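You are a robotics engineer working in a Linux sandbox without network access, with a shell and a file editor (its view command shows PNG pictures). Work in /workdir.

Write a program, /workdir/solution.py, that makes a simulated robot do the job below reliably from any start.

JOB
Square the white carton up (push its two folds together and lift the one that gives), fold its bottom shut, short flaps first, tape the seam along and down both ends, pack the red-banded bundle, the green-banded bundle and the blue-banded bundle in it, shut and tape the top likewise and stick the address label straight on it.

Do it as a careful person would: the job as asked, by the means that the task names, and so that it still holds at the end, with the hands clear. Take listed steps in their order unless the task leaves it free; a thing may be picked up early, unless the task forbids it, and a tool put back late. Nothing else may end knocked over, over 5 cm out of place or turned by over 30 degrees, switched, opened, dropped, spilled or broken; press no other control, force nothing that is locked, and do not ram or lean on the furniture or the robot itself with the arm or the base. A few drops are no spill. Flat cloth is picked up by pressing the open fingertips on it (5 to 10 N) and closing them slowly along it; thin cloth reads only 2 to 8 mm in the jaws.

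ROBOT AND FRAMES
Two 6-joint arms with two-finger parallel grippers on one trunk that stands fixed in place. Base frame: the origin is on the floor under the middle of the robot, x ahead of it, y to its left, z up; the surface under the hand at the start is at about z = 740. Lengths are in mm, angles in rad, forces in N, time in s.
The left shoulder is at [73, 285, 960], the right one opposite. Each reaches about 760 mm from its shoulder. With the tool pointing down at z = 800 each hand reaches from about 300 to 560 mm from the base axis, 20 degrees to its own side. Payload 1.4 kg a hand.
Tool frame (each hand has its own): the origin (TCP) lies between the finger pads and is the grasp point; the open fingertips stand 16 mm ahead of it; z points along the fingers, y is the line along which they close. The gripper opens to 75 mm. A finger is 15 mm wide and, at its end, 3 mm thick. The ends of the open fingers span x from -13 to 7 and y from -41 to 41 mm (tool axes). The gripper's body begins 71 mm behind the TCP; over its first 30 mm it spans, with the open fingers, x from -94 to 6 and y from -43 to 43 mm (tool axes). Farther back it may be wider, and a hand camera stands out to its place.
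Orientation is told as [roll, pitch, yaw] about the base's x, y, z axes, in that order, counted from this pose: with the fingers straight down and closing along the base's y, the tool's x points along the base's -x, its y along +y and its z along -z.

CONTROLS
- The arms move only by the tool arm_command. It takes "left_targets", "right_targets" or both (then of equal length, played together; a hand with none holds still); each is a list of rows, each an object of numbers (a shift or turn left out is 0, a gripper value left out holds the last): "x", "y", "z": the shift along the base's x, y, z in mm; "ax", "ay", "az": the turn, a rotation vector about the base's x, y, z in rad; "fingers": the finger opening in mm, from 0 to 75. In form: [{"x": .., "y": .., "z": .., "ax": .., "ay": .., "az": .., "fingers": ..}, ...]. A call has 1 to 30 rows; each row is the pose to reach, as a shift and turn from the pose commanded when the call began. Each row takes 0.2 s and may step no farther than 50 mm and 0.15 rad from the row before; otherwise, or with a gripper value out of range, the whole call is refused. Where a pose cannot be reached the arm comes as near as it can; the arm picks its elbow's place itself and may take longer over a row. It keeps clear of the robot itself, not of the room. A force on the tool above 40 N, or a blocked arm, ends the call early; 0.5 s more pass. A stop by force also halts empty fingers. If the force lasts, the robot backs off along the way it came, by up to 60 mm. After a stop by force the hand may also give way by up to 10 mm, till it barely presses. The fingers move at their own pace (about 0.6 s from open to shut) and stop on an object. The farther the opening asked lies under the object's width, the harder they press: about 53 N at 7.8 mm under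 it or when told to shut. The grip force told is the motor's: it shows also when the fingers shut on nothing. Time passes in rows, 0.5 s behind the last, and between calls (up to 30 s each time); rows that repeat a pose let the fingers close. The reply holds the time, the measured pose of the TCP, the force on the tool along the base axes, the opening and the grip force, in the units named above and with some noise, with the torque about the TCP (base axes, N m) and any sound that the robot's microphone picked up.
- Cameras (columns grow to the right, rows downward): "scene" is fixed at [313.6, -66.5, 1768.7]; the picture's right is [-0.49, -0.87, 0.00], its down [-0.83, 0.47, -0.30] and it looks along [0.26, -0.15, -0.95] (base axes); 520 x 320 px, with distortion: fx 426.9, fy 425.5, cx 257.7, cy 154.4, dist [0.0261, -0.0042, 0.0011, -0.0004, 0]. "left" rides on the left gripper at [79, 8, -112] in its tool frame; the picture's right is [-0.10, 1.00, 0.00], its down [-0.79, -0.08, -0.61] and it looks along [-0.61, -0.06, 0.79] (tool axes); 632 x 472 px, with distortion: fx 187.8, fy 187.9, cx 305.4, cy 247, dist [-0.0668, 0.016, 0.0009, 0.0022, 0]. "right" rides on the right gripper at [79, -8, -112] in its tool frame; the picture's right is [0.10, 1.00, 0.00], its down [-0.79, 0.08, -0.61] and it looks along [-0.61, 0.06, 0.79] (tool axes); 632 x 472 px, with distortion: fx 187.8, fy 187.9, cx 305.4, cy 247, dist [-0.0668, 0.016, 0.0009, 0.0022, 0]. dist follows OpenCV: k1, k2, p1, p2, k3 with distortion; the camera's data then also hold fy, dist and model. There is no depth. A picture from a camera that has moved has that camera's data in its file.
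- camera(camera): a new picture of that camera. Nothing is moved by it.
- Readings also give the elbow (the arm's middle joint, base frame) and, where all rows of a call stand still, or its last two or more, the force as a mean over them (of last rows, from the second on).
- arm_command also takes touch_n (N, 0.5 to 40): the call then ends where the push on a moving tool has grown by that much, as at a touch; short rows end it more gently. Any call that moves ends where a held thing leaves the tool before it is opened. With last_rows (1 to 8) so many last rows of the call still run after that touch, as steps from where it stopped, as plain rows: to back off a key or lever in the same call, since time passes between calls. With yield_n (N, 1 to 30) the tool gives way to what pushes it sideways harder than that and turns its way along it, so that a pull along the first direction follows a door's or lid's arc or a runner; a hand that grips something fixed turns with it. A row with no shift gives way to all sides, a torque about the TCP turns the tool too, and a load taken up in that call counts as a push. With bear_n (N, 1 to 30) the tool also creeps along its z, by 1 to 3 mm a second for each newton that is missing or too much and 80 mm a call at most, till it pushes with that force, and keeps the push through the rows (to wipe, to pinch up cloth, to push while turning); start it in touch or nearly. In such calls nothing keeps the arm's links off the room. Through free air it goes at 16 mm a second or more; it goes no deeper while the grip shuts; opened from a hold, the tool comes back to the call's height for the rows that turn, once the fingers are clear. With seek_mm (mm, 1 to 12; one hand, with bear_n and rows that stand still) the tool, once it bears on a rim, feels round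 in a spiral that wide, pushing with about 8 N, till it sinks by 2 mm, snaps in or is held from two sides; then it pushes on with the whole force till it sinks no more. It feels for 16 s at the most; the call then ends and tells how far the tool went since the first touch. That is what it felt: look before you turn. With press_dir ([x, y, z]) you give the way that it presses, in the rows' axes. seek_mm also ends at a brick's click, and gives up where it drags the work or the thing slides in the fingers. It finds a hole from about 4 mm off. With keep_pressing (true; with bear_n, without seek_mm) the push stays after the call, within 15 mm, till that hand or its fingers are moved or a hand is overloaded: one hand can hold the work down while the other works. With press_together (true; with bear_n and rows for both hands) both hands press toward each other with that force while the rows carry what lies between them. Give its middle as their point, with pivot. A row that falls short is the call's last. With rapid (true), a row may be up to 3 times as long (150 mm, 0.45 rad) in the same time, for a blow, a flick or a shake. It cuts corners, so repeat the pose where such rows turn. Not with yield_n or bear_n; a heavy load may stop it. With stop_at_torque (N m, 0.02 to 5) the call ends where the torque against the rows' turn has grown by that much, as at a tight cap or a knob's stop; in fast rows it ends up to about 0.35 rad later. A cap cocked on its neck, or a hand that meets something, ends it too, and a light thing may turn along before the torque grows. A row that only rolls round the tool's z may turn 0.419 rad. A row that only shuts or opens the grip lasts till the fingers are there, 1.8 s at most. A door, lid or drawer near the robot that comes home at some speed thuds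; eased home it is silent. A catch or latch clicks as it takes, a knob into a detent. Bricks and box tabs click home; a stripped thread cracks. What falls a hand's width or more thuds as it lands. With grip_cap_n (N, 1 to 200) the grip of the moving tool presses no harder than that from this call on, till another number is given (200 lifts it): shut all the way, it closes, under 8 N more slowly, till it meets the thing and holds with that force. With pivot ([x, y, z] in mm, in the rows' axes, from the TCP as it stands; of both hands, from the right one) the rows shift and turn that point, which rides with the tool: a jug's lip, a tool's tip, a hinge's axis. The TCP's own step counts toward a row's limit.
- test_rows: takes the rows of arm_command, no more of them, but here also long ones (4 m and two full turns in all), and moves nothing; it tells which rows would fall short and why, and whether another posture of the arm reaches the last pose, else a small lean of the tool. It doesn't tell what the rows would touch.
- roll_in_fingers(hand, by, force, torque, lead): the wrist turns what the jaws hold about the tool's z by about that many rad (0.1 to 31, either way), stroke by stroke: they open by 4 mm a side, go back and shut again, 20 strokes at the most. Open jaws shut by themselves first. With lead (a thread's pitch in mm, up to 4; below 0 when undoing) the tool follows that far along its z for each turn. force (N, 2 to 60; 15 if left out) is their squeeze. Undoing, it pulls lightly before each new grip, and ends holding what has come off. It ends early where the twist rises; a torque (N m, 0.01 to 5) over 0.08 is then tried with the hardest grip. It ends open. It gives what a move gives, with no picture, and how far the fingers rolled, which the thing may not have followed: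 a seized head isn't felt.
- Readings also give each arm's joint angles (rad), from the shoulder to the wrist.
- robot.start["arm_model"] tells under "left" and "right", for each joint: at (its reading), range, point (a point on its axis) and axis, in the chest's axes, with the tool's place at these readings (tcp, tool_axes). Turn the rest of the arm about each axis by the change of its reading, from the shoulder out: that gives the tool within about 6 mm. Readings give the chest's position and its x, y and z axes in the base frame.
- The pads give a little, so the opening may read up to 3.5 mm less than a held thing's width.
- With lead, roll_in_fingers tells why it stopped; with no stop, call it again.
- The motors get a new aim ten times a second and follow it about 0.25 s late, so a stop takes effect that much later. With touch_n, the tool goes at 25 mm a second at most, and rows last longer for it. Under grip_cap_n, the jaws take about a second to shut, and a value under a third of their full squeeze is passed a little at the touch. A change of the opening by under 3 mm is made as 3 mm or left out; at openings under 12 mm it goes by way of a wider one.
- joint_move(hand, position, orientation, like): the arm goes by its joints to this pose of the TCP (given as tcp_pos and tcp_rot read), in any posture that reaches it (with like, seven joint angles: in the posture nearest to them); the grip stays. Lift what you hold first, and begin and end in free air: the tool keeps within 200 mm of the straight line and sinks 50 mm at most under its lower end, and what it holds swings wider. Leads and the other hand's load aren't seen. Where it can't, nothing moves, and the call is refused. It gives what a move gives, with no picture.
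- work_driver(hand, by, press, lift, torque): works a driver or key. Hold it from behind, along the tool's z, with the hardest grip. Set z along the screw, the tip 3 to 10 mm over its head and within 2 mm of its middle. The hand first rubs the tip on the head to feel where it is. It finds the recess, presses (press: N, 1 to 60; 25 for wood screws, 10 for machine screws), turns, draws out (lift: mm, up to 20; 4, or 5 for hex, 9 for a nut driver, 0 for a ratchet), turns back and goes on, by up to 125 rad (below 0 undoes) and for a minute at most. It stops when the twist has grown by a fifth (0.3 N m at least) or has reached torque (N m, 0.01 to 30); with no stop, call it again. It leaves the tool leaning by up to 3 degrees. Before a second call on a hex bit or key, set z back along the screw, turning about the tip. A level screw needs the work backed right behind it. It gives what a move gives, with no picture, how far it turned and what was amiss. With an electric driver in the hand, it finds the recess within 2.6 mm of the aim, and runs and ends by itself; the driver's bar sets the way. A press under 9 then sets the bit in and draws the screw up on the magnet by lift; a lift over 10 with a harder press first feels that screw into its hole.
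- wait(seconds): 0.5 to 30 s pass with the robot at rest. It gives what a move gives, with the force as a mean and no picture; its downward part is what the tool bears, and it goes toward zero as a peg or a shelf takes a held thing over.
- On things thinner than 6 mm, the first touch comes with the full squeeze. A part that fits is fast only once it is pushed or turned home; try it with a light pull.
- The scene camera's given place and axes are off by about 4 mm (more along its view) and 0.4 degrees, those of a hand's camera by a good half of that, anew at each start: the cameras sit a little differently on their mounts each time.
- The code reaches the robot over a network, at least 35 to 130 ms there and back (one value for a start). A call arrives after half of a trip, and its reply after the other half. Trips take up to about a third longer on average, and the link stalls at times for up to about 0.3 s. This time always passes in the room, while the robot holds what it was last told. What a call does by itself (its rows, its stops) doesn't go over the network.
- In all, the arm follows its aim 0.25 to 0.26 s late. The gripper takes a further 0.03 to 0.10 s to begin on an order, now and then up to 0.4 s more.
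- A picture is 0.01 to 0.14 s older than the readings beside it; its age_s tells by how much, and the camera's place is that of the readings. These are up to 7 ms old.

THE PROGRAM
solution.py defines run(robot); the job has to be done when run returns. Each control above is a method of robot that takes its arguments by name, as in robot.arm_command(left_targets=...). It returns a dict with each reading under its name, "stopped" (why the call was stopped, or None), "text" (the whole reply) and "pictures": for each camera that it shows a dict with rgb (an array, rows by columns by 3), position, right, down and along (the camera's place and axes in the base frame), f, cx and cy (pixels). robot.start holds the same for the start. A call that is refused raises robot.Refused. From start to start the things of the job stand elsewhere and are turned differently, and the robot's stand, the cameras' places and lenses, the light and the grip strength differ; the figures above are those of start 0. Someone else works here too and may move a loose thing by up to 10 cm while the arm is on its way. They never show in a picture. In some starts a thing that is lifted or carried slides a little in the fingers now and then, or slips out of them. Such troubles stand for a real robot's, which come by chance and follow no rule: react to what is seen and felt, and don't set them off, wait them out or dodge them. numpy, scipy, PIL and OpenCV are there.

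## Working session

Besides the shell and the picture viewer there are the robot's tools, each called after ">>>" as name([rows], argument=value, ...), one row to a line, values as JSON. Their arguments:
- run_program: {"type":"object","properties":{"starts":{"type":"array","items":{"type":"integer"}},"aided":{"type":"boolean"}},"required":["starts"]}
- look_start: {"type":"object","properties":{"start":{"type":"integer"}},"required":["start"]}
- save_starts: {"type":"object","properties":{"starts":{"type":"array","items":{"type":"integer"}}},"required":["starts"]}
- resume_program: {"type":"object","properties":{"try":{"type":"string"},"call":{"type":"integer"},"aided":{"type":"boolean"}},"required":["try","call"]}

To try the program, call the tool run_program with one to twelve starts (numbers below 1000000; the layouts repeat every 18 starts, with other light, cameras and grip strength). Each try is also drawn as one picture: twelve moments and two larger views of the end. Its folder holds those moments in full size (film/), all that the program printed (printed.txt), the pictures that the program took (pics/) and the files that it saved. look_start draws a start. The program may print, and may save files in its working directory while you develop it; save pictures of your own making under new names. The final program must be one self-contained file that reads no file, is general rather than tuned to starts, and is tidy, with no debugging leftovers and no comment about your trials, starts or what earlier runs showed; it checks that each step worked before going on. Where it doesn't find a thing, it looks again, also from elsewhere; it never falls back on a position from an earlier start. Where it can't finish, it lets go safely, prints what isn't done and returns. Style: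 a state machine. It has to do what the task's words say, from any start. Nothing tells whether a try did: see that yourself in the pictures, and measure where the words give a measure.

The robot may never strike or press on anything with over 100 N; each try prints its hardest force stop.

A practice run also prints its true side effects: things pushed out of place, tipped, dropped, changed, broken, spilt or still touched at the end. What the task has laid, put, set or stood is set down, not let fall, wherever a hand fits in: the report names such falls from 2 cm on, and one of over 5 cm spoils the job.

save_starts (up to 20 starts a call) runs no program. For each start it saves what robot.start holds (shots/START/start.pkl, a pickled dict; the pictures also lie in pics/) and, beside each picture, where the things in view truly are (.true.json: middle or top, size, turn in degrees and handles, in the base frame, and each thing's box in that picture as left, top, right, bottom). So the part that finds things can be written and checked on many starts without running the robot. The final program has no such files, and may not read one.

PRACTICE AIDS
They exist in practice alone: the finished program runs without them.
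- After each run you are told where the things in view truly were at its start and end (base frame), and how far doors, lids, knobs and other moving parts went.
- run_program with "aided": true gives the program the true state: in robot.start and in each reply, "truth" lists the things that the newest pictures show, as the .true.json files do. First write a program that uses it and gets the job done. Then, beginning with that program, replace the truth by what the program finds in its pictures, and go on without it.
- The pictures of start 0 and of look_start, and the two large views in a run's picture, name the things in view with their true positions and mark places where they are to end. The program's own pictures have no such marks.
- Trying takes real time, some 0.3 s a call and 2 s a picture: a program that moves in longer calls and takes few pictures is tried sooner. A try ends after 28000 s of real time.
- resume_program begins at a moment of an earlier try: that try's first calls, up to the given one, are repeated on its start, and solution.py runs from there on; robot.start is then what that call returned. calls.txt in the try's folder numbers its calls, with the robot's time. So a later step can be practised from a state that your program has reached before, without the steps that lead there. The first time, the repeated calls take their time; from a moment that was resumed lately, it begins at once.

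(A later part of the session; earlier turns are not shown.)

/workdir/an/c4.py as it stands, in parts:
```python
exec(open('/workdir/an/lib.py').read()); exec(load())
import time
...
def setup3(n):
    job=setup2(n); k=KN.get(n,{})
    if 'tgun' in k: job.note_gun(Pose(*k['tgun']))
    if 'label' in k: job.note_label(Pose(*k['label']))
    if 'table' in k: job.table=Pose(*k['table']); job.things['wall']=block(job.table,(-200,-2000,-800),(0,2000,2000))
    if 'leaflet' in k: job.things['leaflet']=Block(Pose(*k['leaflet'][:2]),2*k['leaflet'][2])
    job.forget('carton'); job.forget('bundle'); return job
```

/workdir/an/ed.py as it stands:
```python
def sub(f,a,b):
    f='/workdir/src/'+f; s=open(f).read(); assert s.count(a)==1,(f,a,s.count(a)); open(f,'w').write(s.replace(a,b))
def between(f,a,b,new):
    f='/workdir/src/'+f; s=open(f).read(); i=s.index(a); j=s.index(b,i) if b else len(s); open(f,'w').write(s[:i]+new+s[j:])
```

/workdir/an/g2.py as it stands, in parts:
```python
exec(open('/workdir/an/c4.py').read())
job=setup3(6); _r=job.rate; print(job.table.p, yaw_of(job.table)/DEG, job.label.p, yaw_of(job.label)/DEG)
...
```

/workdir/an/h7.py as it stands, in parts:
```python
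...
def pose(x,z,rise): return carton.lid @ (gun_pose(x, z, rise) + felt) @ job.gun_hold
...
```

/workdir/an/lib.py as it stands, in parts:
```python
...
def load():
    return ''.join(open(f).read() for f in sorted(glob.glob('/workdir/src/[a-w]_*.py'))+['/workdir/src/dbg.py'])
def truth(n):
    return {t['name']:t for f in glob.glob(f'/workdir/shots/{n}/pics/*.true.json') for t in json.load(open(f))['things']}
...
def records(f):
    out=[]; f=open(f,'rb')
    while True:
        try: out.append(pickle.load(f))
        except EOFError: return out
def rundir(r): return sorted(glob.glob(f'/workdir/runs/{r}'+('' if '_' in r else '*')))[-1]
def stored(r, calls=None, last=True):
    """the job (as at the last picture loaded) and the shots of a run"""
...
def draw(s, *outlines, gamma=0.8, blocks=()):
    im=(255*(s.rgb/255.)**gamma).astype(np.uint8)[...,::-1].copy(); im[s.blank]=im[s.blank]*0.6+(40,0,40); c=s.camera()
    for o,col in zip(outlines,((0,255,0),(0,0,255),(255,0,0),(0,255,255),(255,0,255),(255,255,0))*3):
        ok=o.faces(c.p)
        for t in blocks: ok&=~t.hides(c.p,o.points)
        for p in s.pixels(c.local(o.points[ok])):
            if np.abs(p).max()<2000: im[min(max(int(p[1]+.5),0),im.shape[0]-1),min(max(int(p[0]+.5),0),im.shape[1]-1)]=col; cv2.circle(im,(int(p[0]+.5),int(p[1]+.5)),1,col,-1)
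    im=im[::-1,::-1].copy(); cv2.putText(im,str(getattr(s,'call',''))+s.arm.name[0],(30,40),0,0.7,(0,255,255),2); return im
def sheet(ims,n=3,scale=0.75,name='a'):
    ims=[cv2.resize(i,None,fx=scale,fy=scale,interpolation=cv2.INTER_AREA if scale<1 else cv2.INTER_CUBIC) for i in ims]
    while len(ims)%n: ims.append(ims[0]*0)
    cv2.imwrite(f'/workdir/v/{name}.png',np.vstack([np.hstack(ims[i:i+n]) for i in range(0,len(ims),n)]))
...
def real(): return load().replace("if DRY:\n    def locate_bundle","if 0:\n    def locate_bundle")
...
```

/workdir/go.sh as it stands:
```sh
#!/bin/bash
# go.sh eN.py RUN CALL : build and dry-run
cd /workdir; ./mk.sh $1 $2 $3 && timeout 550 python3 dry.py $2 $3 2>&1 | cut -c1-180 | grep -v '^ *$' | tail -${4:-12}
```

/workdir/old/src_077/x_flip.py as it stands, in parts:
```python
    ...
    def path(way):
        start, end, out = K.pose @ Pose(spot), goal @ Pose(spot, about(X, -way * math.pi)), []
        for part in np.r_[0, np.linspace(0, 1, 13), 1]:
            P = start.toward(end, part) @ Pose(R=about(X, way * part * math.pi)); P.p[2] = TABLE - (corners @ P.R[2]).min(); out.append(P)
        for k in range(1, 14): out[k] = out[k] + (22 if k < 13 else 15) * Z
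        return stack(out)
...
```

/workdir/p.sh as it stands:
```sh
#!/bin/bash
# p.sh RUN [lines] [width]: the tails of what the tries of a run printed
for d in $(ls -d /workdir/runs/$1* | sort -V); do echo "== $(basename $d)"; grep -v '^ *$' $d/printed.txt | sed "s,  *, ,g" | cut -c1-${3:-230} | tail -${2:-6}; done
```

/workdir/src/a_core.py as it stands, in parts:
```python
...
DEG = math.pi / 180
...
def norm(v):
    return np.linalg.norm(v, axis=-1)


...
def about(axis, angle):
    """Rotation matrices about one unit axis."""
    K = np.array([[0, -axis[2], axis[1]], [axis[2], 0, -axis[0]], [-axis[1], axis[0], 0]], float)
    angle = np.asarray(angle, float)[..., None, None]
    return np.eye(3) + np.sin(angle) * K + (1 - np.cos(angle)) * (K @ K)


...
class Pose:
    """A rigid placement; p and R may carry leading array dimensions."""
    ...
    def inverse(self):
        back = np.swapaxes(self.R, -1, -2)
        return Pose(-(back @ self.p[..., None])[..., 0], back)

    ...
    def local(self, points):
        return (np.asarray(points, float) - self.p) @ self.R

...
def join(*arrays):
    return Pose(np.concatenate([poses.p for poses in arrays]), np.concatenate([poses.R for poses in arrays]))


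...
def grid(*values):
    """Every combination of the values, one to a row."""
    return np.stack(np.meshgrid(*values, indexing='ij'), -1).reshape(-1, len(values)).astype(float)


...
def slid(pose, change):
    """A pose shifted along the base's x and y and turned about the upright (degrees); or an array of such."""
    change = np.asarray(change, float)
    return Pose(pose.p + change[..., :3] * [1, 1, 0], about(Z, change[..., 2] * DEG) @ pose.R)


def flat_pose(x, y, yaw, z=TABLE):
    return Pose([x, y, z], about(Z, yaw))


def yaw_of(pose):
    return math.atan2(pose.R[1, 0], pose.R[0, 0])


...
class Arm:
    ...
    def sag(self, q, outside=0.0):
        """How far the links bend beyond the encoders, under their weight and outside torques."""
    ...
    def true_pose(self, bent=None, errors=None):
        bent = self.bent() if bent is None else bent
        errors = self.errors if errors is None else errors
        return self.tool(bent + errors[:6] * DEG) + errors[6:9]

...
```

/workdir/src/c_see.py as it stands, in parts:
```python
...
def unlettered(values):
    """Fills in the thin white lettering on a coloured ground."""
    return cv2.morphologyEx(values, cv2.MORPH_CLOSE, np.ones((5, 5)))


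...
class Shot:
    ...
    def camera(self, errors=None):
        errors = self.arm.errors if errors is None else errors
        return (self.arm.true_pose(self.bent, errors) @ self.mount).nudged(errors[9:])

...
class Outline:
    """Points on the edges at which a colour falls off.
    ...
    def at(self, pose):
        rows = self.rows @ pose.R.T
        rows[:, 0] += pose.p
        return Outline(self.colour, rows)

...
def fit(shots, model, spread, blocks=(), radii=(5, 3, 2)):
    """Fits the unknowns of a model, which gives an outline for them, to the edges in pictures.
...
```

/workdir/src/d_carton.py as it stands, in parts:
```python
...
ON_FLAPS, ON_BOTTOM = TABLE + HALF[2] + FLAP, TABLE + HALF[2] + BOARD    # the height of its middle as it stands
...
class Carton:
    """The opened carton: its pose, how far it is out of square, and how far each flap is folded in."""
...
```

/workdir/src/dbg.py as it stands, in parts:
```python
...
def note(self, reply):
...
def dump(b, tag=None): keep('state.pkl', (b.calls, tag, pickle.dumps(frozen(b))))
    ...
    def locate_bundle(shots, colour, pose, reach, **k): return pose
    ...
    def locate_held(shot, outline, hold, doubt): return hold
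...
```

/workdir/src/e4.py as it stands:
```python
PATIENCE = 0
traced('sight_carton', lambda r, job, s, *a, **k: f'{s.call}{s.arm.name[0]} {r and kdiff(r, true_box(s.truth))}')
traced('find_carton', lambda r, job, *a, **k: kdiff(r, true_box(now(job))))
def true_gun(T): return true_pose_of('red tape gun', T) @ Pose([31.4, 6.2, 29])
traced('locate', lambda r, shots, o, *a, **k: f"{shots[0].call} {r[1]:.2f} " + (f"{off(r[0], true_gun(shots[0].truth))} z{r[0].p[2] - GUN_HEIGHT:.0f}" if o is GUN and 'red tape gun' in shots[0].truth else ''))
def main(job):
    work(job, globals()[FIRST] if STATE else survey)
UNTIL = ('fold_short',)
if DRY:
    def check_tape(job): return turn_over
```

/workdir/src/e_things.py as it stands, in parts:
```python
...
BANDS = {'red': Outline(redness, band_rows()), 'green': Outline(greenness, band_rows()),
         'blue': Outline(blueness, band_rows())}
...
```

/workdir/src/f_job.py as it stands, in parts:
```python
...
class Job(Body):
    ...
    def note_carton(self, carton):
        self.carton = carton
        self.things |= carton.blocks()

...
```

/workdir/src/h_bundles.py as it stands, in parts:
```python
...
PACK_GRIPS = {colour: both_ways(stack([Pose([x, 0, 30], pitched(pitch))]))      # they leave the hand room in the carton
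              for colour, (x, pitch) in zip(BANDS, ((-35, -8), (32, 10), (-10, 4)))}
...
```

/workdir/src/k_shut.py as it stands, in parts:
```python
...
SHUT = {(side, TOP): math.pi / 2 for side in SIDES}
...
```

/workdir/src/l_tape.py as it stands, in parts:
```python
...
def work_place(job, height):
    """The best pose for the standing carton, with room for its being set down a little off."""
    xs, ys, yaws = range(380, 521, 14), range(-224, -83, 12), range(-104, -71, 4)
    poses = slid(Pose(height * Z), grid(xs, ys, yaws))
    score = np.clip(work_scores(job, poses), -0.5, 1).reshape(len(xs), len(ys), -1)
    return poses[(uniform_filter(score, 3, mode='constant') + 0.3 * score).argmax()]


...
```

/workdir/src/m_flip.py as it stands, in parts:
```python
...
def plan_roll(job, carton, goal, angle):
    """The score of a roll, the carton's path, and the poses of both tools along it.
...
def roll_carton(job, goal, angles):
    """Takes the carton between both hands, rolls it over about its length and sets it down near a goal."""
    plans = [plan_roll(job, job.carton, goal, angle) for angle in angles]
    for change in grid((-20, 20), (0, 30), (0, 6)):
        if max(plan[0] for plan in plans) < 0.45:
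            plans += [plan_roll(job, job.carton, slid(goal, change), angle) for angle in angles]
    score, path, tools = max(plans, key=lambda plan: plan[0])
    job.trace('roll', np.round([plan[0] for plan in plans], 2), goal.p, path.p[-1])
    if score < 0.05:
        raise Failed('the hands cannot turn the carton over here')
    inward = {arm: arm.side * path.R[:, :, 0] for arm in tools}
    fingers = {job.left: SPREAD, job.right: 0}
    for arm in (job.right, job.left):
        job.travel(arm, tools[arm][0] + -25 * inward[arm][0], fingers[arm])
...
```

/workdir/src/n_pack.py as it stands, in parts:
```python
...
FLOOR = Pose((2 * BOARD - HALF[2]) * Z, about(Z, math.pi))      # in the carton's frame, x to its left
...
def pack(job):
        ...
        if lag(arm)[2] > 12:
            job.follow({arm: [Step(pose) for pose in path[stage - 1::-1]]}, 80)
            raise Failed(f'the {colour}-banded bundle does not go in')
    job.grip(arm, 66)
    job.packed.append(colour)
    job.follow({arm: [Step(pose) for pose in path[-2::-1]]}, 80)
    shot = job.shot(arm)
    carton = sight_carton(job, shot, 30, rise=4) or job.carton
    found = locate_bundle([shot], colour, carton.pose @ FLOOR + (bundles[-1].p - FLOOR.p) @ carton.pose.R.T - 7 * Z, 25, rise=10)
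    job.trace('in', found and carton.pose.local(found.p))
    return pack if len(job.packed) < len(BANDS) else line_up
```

```bash
cd /workdir && cat > /tmp/e.py <<'E'
import sys; sys.path.insert(0,'/workdir/an')
from ed import *
sub('n_pack.py','''carton.pose @ FLOOR + (bundles[-1].p - FLOOR.p) @ carton.pose.R.T - 7 * Z, 25, rise=10)''','''carton.pose @ Pose(bundles.p[-1] - 7 * Z), 25, rise=10)''')
E
python3 /tmp/e.py; cat an/c4.py | tail -22; cat > an/i17.py <<'E'
exec(open('/workdir/an/c4.py').read().replace("exec(load())","exec(load().replace('    return min(score, scores[best], room / 25), path','    LAST[:]=[score,scores[best],room/25]\\n    return min(score, scores[best], room / 25), path'))"))
LAST=[0,0,0]
for n in map(int,sys.argv[1:]):
    job=setup3(n); W=work_place(job,ON_FLAPS); G=work_place(job,ON_BOTTOM); out=f'{n} {np.round(W.p[:2])} {yaw_of(W)/DEG:.0f}'
    K=Carton(W,0,SHUT); job.note_carton(K)
    for goal in (G,W+(ON_BOTTOM-ON_FLAPS)*Z,slid(W,(-30,20,0))+(ON_BOTTOM-ON_FLAPS)*Z):
        out+=' |'
        for a in (math.pi,-math.pi):
            LAST[:]=[-9]*3; plan_roll(job,K,goal@Pose(R=about(X,math.pi)),a); out+=' '+','.join(f'{min(v,1):.1f}' for v in LAST)
    print(out)
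E
(python3 an/i17.py 0 1 2 3 4 5 6 7 8 & python3 an/i17.py 9 10 11 12 13 14 15 16 17; wait) | sort -n
```

```text
            job=Job(Rb(1)); TRUTH.clear(); thaw(job,pickle.loads(records(d+'/state.pkl')[-1][2])); T=job.table
            if T is None and n not in out:
                job,S=stored(os.path.basename(d)); T=None
            if T: out[n]=(T.p,T.R)
        except Exception as e: print(d,e)
    pickle.dump(out,open('/workdir/an/tables.pkl','wb')); return out
def setup2(n):
    job=setup(n); t=tables().get(n)
    job.table=Pose(*t) if t else flat_pose(560,170,-136*DEG)
    if not t:
        loc=job.table.local(np.array([p.p for p in job.bundles.values()]+[job.flat.p])); job.table=job.table@Pose([min(0,loc[:,0].min()-65),min(0,loc[:,1].min()-70),0])
    L=true_pose_of('carton leaflet') if 'carton leaflet' in TRUTH else flat_pose(640,-480,-130*DEG); L=L@Pose([0,-80,0]); job.things['leaflet']=block(L@LEAN,(-215,0,-30),(215,312,4))
    job.things['wall']=block(job.table,(-200,-2000,-800),(0,2000,2000)); return job

KN=pickle.load(open('/workdir/an/known.pkl','rb'))
def setup3(n):
    job=setup2(n); k=KN.get(n,{})
    if 'tgun' in k: job.note_gun(Pose(*k['tgun']))
    if 'label' in k: job.note_label(Pose(*k['label']))
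    if 'table' in k: job.table=Pose(*k['table']); job.things['wall']=block(job.table,(-200,-2000,-800),(0,2000,2000))
    if 'leaflet' in k: job.things['leaflet']=Block(Pose(*k['leaflet'][:2]),2*k['leaflet'][2])
    job.forget('carton'); job.forget('bundle'); return job
0 [ 478. -164.] -84 | 0.8,1.0,1.0 0.7,1.0,1.0 | 0.8,1.0,1.0 0.7,1.0,1.0 | 0.7,1.0,1.0 0.7,1.0,1.0
1 [ 478. -128.] -84 | 0.8,1.0,1.0 0.6,1.0,1.0 | 0.8,1.0,1.0 0.6,1.0,1.0 | 0.3,1.0,1.0 0.5,1.0,1.0
2 [ 464. -164.] -84 | 0.8,1.0,-0.6 0.5,1.0,0.5 | 0.8,1.0,0.0 0.6,1.0,1.0 | 0.4,1.0,0.3 0.5,1.0,1.0
3 [ 464. -164.] -84 | 0.8,1.0,-0.7 0.6,1.0,0.2 | 0.8,1.0,-0.6 0.6,1.0,0.7 | 0.4,1.0,-0.3 0.5,1.0,1.0
4 [ 464. -164.] -84 | 0.8,1.0,0.1 0.6,1.0,1.0 | 0.8,1.0,0.9 0.6,1.0,1.0 | 0.4,1.0,1.0 0.5,1.0,1.0
5 [ 436. -140.] -92 | 0.8,1.0,-0.1 0.4,1.0,0.9 | 0.8,1.0,0.1 0.4,1.0,1.0 | 0.8,1.0,0.7 0.4,1.0,1.0
6 [ 450. -188.] -84 | 0.7,0.0,-0.8 0.5,0.0,-0.6 | 0.7,1.0,-0.7 0.6,1.0,0.1 | 0.5,1.0,-0.7 0.5,1.0,0.4
7 [ 478. -128.] -84 | 0.8,1.0,0.7 0.6,1.0,1.0 | 0.8,1.0,1.0 0.6,1.0,1.0 | 0.3,1.0,1.0 0.5,1.0,1.0
8 [ 380. -200.] -96 | 0.8,1.0,0.2 0.6,1.0,0.7 | 0.8,1.0,0.8 0.5,1.0,1.0 | 0.3,1.0,1.0 0.4,1.0,1.0
9 [ 478. -128.] -84 | 0.8,1.0,1.0 0.6,1.0,1.0 | 0.8,1.0,1.0 0.6,1.0,1.0 | 0.3,1.0,1.0 0.5,1.0,1.0
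10 [ 450. -140.] -88 | 0.8,1.0,-0.0 0.5,1.0,1.0 | 0.8,1.0,0.4 0.5,1.0,1.0 | 0.4,1.0,1.0 0.4,1.0,1.0
11 [ 478. -128.] -84 | 0.8,1.0,1.0 0.6,1.0,1.0 | 0.8,1.0,1.0 0.6,1.0,1.0 | 0.3,1.0,1.0 0.5,1.0,1.0
12 [ 464. -152.] -84 | 0.8,1.0,1.0 0.5,1.0,1.0 | 0.8,1.0,1.0 0.4,1.0,1.0 | 0.2,1.0,1.0 0.3,1.0,1.0
13 [ 464. -164.] -84 | 0.8,0.4,-0.5 0.5,0.4,0.4 | 0.8,1.0,0.1 0.6,1.0,1.0 | 0.4,1.0,0.6 0.5,1.0,1.0
14 [ 394. -176.] -96 | 0.8,1.0,-0.6 0.5,1.0,0.6 | 0.8,1.0,-0.2 0.5,1.0,1.0 | 0.6,1.0,0.6 0.5,1.0,1.0
15 [ 394. -176.] -96 | 0.8,1.0,0.3 0.5,1.0,1.0 | 0.8,1.0,1.0 0.5,1.0,1.0 | 0.6,1.0,1.0 0.5,1.0,1.0
16 [ 464. -164.] -84 | 0.8,1.0,-0.2 0.5,1.0,1.0 | 0.8,1.0,0.6 0.6,1.0,1.0 | 0.4,1.0,1.0 0.5,1.0,1.0
17 [ 478. -164.] -84 | 0.8,1.0,1.0 0.7,1.0,1.0 | 0.8,1.0,1.0 0.8,1.0,1.0 | 0.7,1.0,1.0 0.7,1.0,1.0
```

```bash
cd /workdir && cat > /tmp/e.py <<'E'
import sys; sys.path.insert(0,'/workdir/an')
from ed import *
sub('m_flip.py','''    plans = [plan_roll(job, job.carton, goal, angle) for angle in angles]
    for change in grid((-20, 20), (0, 30), (0, 6)):
        if max(plan[0] for plan in plans) < 0.45:
''','''    plans = []
    for change in grid((0, -20, -40, -60, -85), (0, 25), [0]):
        if max((plan[0] for plan in plans), default=0) < 0.45:
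''')
E
python3 /tmp/e.py; ./go.sh e4.py 099 411 60 | grep -v "sight_c\|find_c\|locate" | cut -d'|' -f1 | grep -v "\] [0-9]"
```

```text
state of call (411, 'turn_over')
[427] -> line_up t=776 real=7
   [438] at the flap 
   [440] lifted 
   [441] carried 
   [443] down 
   [445] let go 
[445] -> line_up t=776 real=11
[450] -> pack t=776 real=14
   [450] red [-1.16  0.87] 
   [459] hold [-35.   0.  30.] [0. 0. 0.] 
   [468] in [-53.    8.  -43.5] 
[468] -> pack t=776 real=14
   [468] green [ 0.97 -3.64] 
   [476] hold [32.  0. 30.] [0. 0. 0.] 
   [485] in [ 50.    8.  -42.5] 
[485] -> pack t=776 real=15
   [485] blue [-0.18  0.43] 
   [493] hold [-10.   0.  30.] [0. 0. 0.] 
   [501] in [  0.    8.  -12.5] 
[501] -> line_up t=776 real=16
[505] -> fold_short t=776 real=18
end 505
```

>>> resume_program(try="099_start6", call=411, aided=true)

```text
start 6: the program ran to its end; ended at 892 s after 54 calls; force stops 0; side effects: bundle red is still touched; bundle green is still touched; bundle blue is still touched; picture: runs/100_start6/film.png
truly, at the start (base frame, mm): red-banded bundle middle [506.0, -210.0, 757.0], turned -76.0 degrees; white carton inside top [280.0, -216.0, 818.0], turned -135.0 degrees; green-banded bundle middle [407.0, -18.0, 757.0], turned 102.0 degrees; blue-banded bundle middle [508.0, 81.0, 757.0], turned -119.0 degrees; address label middle [590.0, -110.0, 815.0], turned -135.0 degrees; white carton front top flap middle [374.0, -310.0, 742.0], turned to 0.0 degrees (shut 90.0, open 0.0); white carton back top flap middle [268.0, -416.0, 751.0], turned to 0.0 degrees (shut 90.0, open 0.0); white carton left top flap middle [396.0, -283.0, 748.0], turned to 0.0 degrees (shut 90.0, open 0.0); white carton back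 wall middle [205.0, -354.0, 751.0], turned to 178.0 degrees (shut 90.0, open 0.0); white carton left wall middle [336.0, -223.0, 748.0], turned to 2.0 degrees (shut 90.0, open 0.0); carton leaflet middle [505.0, -547.0, 873.0], turned -135.0 degrees; white carton left bottom flap middle [276.0, -163.0, 748.0], turned to 0.0 degrees (shut 90.0, open 0.0); white carton front bottom flap middle [248.0, -185.0, 742.0], turned to 0.0 degrees (shut 90.0, open 0.0); white carton back bottom flap middle [142.0, -291.0, 751.0], turned to 0.0 degrees (shut 90.0, open 0.0); red tape gun middle [30.0, -548.0, 769.0], turned -35.0 degrees; label feeder middle [609.0, -128.0, 777.0], turned -135.0 degrees
truly, at the end (base frame, mm): white carton middle [376.0, -196.0, 793.0], turned 95.0 degrees; red-banded bundle middle [447.0, -145.0, 955.0], turned -85.0 degrees; white carton inside top [452.0, -190.0, 748.0], turned 95.0 degrees; green-banded bundle middle [77.0, -10.0, 873.0], turned 165.0 degrees; blue-banded bundle middle [80.0, 84.0, 873.0], turned -15.0 degrees; address label middle [590.0, -110.0, 815.0], turned -135.0 degrees; white carton front top flap middle [377.0, -196.0, 882.0], turned to 1.4 degrees (shut 90.0, open 0.0); white carton back top flap middle [529.0, -190.0, 881.0], turned to 1.2 degrees (shut 90.0, open 0.0); white carton right top flap middle [443.0, -82.0, 878.0], turned to 0.0 degrees (shut 90.0, open 0.0); white carton left top flap middle [462.0, -304.0, 878.0], turned to 0.0 degrees (shut 90.0, open 0.0); white carton back wall middle [529.0, -190.0, 792.0], turned to 87.6 degrees (shut 90.0, open 0.0); white carton right wall middle [443.0, -82.0, 793.0], turned to 92.4 degrees (shut 90.0, open 0.0); white carton left wall middle [462.0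, -304.0, 793.0], turned to 92.4 degrees (shut 90.0, open 0.0); white carton front bottom flap middle [414.0, -193.0, 742.0], turned to 89.8 degrees (shut 90.0, open 0.0); white carton back bottom flap middle [491.0, -193.0, 742.0], turned to 89.9 degrees (shut 90.0, open 0.0); white carton right bottom flap middle [445.0, -120.0, 746.0], turned to 89.7 degrees (shut 90.0, open 0.0)
truly, parts that move: white carton front top flap turns from 90 (shut) to 0 (open) degrees: 0 at the start, -2.3 to 2.6 on the way, 1.4 at the end; white carton back top flap turns from 90 (shut) to 0 (open) degrees: 0 at the start, 0 to 1.4 on the way, 1.2 at the end; white carton left top flap turns from 90 (shut) to 0 (open) degrees: 0 at the start, 0 to 0 on the way, 0 at the end; white carton back wall turns from 90 (shut) to 0 (open) degrees: 178 at the start, 87.6 to 178 on the way, 87.6 at the end; white carton left wall turns from 90 (shut) to 0 (open) degrees: 2 at the start, 2 to 92.4 on the way, 92.4 at the end; white carton left bottom flap turns from 90 (shut) to 0 (open) degrees: 0 at the start, 0 to 89.7 on the way, 89.7 at the end; white carton front bottom flap turns from 90 (shut) to 0 (open) degrees: 0 at the start, 0 to 89.9 on the way, 89.8 at the end; white carton back bottom flap turns from 90 (shut) to 0 (open) degrees: 0 at the start, 0 to 90.2 on the way, 89.9 at the end
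```

```bash
cd /workdir && ./p.sh 100 90 150 | sed 's/th 9[0-9] //'
```

```text
== 100_start6
[411] -> turn_over t=776 real=36
 [412] roll [-0.96 -0.37 -0.96 -0.49 -0.82 0.14 -0.74 0.03 -0.54 0.45] [ 464. -200. 793.5] [ 424. -200. 790.5] | [ 438. -199. 866.] yaw -84 th 88 L90 
 [416] 0 0 | [ 438. -199. 866.] yaw -84 th 88 L90 R90 F90 B90 b3 | l-2,0,-3 r1,-1,-2
 [417] 0 3 | [ 436. -196. 866.] yaw -85 th 88 L90 R90 F90 B90 b3 | l-2,-1,-3 r-3,-2,-1
 [418] 0 6.5 | [ 429. -195. 866.] yaw -90 th 88 L90 R90 F90 B90 b3 | l-0,-0,-2 r-1,-2,-1
 [419] 2 6.5 | [ 427. -193. 888.] yaw -89 [-0.01 -0.27 0.96] th 88 L90 R90 F90 B90 b3 | l-4,0,-13 r-3,1,-3
 [420] 4 6.5 | [ 426. -193. 889.] yaw 92 [-0.04 -0.73 -0.69] L0 R0 F1 B3 | l5,11,16 r4,1,1
 [421] 6 6.5 | [ 424. -192. 855.] yaw 94 [-0.06 -0.97 -0.23] L0 R0 F1 B3 | l6,15,10 r5,-3,-0
 [422] 8 6.5 | [ 419. -194. 833.] yaw 95 [-0.03 -0.97 0.26] L0 R0 F1 B3 | l3,7,3 r3,2,-0
 [423] 10 6.5 | [ 410. -196. 841.] yaw -84 [0.04 0.71 0.7 ] L0 R0 F3 B1 | l-2,-8,1 r-2,-1,-2
 [424] 12 6.5 | [ 412. -194. 822.] yaw -86 [-0.01 0.37 0.93] L0 R0 F3 B1 | l-1,-2,-5 r-2,-0,2
 [425] 13 6.5 | [ 413. -195. 806.] yaw -85 [-0.01 0.11 0.99] L0 R0 F3 B1 | l-0,0,-6 r-2,-1,2
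 [426] 14 6.5 | [ 411. -195. 793.] yaw -84 L0 R0 F3 B1 | l-1,1,-2 r-2,-2,1
 [427] 14 0 | [ 411. -195. 793.] yaw -84 L0 R0 F3 B1 | l-3,2,-2 r0,-2,-2
 [428] 14 0 | [ 411. -195. 793.] yaw -84 L0 R0 F3 B1 | l-1,-1,-8 r-2,0,2
[428] -> line_up t=820 real=119
 sight_carton 431r (2 -2 -3 y0.3 s0 -1 0 -0 0)
 sight_carton 434r (2 -4 -3 y-0.1 s0 -2 1 1 -1)
 find_carton (1 -4 -3 y-0.3 s0 -2 2 1 -1)
 sight_carton 437l (1 -6 -4 y0.8 s0 -2 2 -0 -1)
 [443] at the flap | [ 411. -195. 793.] yaw -84 L0 R0 F1 B1 | l2,3,1 r-2,1,-2
 [445] lifted | [ 408. -189. 807.] yaw -83 [-0.02 -0.08 1. ] L0 R0 F-2 B1 | l-1,1,-8 r-2,1,-2
 [447] carried | [ 454. -191. 817.] yaw -84 [-0.01 -0.09 1. ] L0 R0 F-2 B1 | l-1,-3,-1 r-2,1,-2
 [449] down | [ 453. -193. 794.] yaw -85 L0 R0 F3 B1 | l1,-6,2 r-2,1,-2
 [451] let go | [ 453. -193. 793.] yaw -85 L0 R0 F1 B1 | l3,3,-4 r-2,1,-2
[451] -> line_up t=866 real=182
 sight_carton 454r (-1 -1 -3 y0.4 s0 -1 1 1 2)
 sight_carton 456r (-1 0 -3 y0.1 s0 0 -0 2 1)
 find_carton (-1 1 -3 y0.3 s0 1 -0 1 2)
[456] -> pack t=0 real=196
 [456] red [-1.16 0.87] | [ 453. -193. 793.] yaw -85 L0 R0 F1 B1 | l0,0,0 r-1,-0,-4
 locate 458 1.00 
 [465] hold [-43.93 -0.34 42.12] [-0.01 5.91 -0.04] | [ 453. -193. 793.] yaw -85 L0 R0 F1 B1 | l0,0,0 r-2,-3,2
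 at: pack:raise Failed(f'the {colour}-banded bundle has slid
pack: the red-banded bundle has slid in the fingers
end 465
```

```bash
cd /workdir && cat > an/i16.py <<'E'
exec(open('/workdir/an/lib.py').read())
exec(real())
ims=[]
job,S=stored('100',[458,465]); arm=job.right
g=PACK_GRIPS['red'][0]; O=BANDS['red']
s=S[1]; h=locate_held(s,O,g,4); T=arm.true_pose(s.bent); print(s.truth['red-banded bundle'], T.p, T.R)
for hh in (g,h): print((T@hh.inverse()).at([0,0,17]), np.round((T@hh.inverse()).R[2],3))
ims.append(draw(s,O.at(T@g.inverse()),O.at(T@h.inverse()),gamma=0.7)[130:450,220:470])
s=S[0]; P=locate_bundle([s],'red',job.bundles['red'],120,rise=5); print(P.p,yaw_of(P)/DEG,s.truth['red-banded bundle'])
ims.append(draw(s,O.at(P),gamma=0.7)[130:450,220:470])
sheet(ims,2,2.0)
L=records(rundir('100')+'/log.pkl')
for k in range(458-411,465-411):
    job.note(L[k]); T={t['name']:t for t in L[k].get('truth') or []}.get('red-banded bundle',{}); P=arm.true_pose(arm.q+arm.sag(arm.q)); print(k+411,np.round(P.p,1),np.round(P.R[:,2],2),arm.opening,T.get('centre'),T.get('tilt'),np.round(arm.q,2))
E
python3 an/i16.py
```

```text
{'name': 'red-banded bundle', 'centre': [447.0, -145.0, 955.0], 'size': [98.0, 55.0, 34.0], 'yaw': -85.0, 'tilt': 17, 'foot_top_z': [930.0, 981.0]} [ 447.83 -185.09  969.  ] [[ 0.13 -0.96  0.26]
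 [-0.98 -0.09  0.16]
 [-0.13 -0.27 -0.95]]
[ 448.13 -149.92  956.48] [-0.   -0.27  0.96]
[ 448.76 -138.53  949.19] [ 0.1  -0.27  0.96]
[  83.34 -106.06  865.1 ] -14.420007492016248 {'name': 'red-banded bundle', 'centre': [77.0, -105.0, 873.0], 'size': [98.0, 55.0, 34.0], 'yaw': -15.0, 'tilt': 0, 'foot_top_z': [856.0, 890.0]}
458 [ 447.9 -185.1  969. ] [ 0.26  0.16 -0.95] 54.3 [77.0, -105.0, 873.0] 0 [ 0.35  0.27  1.58  1.    1.48 -1.32]
459 [ 116.8 -115.2  933.7] [-0.13  0.03 -0.99] 74.3 [77.0, -105.0, 873.0] 0 [ 1.36 -0.29  2.24  1.21  1.41 -1.52]
460 [ 116.1 -113.7  896.7] [-0.13  0.03 -0.99] 74.3 [77.0, -105.0, 873.0] 0 [ 1.37 -0.25  2.36  1.05  1.41 -1.52]
461 [ 117.3 -114.6  894.7] [-0.13  0.03 -0.99] 74.3 [77.0, -105.0, 873.0] 0 [ 1.36 -0.25  2.37  1.04  1.4  -1.53]
462 [ 117.1 -114.9  893.6] [-0.14  0.03 -0.99] 54.3 [78.0, -105.0, 873.0] 0 [ 1.35 -0.25  2.37  1.04  1.4  -1.54]
463 [ 117.7 -115.7  936. ] [-0.14  0.03 -0.99] 54.3 [77.0, -105.0, 915.0] 0 [ 1.35 -0.29  2.23  1.23  1.4  -1.54]
464 [ 447.9 -185.1  969. ] [ 0.26  0.16 -0.95] 54.3 [447.0, -145.0, 955.0] 17 [ 0.35  0.27  1.58  1.    1.48 -1.32]
```

View /workdir/v/a.png

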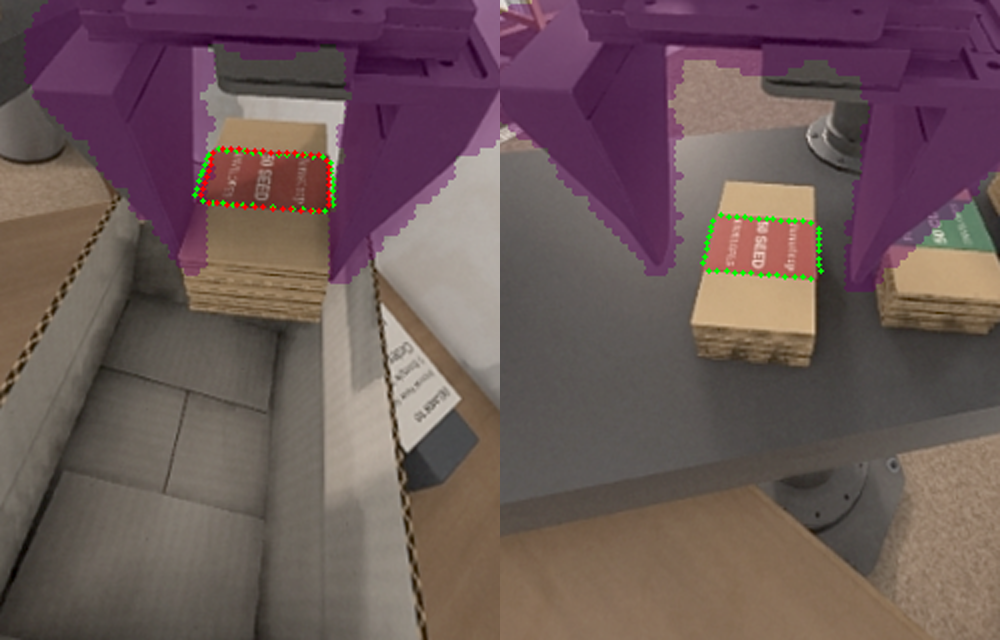

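```bash
cd /workdir && cat > an/i18.py <<'E'
exec(open('/workdir/an/lib.py').read())
exec(real())
def lin(w):
    def f(rgb):
        return unlettered((rgb@np.array(w,np.float32))/(cv2.GaussianBlur(rgb.mean(-1),(0,0),7)+15))
    return f
LIN={'red':lin((1,-1.35,0.35)),'green':lin((-1.5,1.5,0)),'blue':lin((-1,0,1))}
data=[]
for d in sorted(glob.glob('/workdir/runs/*')):
    b=os.path.basename(d)
    if b<'080' or not os.path.exists(d+'/shots.pkl'): continue
    calls=[]
    for call,name,pic,fz,T in records(d+'/shots.pkl'):
        for c in BANDS:
            t=T.get(c+'-banded bundle')
            if t and t['tilt']<1 and norm(np.array(pic['position'])-t['centre'])<215 and min(abs(t['centre'][2]-757),abs(t['centre'][2]-873))<1: calls.append((call,c))
    if not calls: continue
    try: job,S=stored(b,[k for k,_ in calls])
    except Exception as e: continue
    for call,c in calls:
        job,(s,)=stored(b,[call]); t=s.truth[c+'-banded bundle']; P0=flat_pose(*t['centre'][:2],t['yaw']*DEG,t['centre'][2]-17)
        loc=s.camera().local(P0.p)
        if abs(loc[0]/loc[2])>0.5: continue
        P=locate_bundle([s],c,P0,25)
        if not P: continue
        row=[]
        for O in (BANDS[c],Outline(LIN[c],BANDS[c].rows)):
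            x,doubt,part=fit([s],lambda x:O.at(slid(P,x[:3])+x[3]*Z),(8,8,6,15),(),(5,3,3,2)); row+=[x[3],part]
        data.append((b,call,s.arm.name[0],c,P0.p[2]>800,*row))
pickle.dump(data,open('/tmp/bz.pkl','wb'))
for c in BANDS:
    for shelf in (False,True):
        a=np.array([r[5:] for r in data if r[3]==c and r[4]==shelf])
        if len(a): print(c,shelf,len(a),np.round(np.median(a,0),2),np.round(a.std(0),2))
E
timeout 550 python3 an/i18.py
```

```text
red False 6 [ 0.13  1.   -1.79  0.75] [1.57 0.05 0.68 0.1 ]
red True 8 [9.39 1.   6.23 0.82] [1.84 0.09 3.48 0.12]
green False 7 [-3.16  1.   -1.3   0.86] [2.72 0.05 1.8  0.11]
green True 4 [7.72 1.   6.69 0.83] [2.77 0.   1.89 0.12]
blue False 16 [-0.15  1.    0.48  0.98] [1.24 0.04 2.69 0.09]
blue True 4 [6.64 1.   5.27 1.  ] [0.62 0.   0.54 0.13]
```

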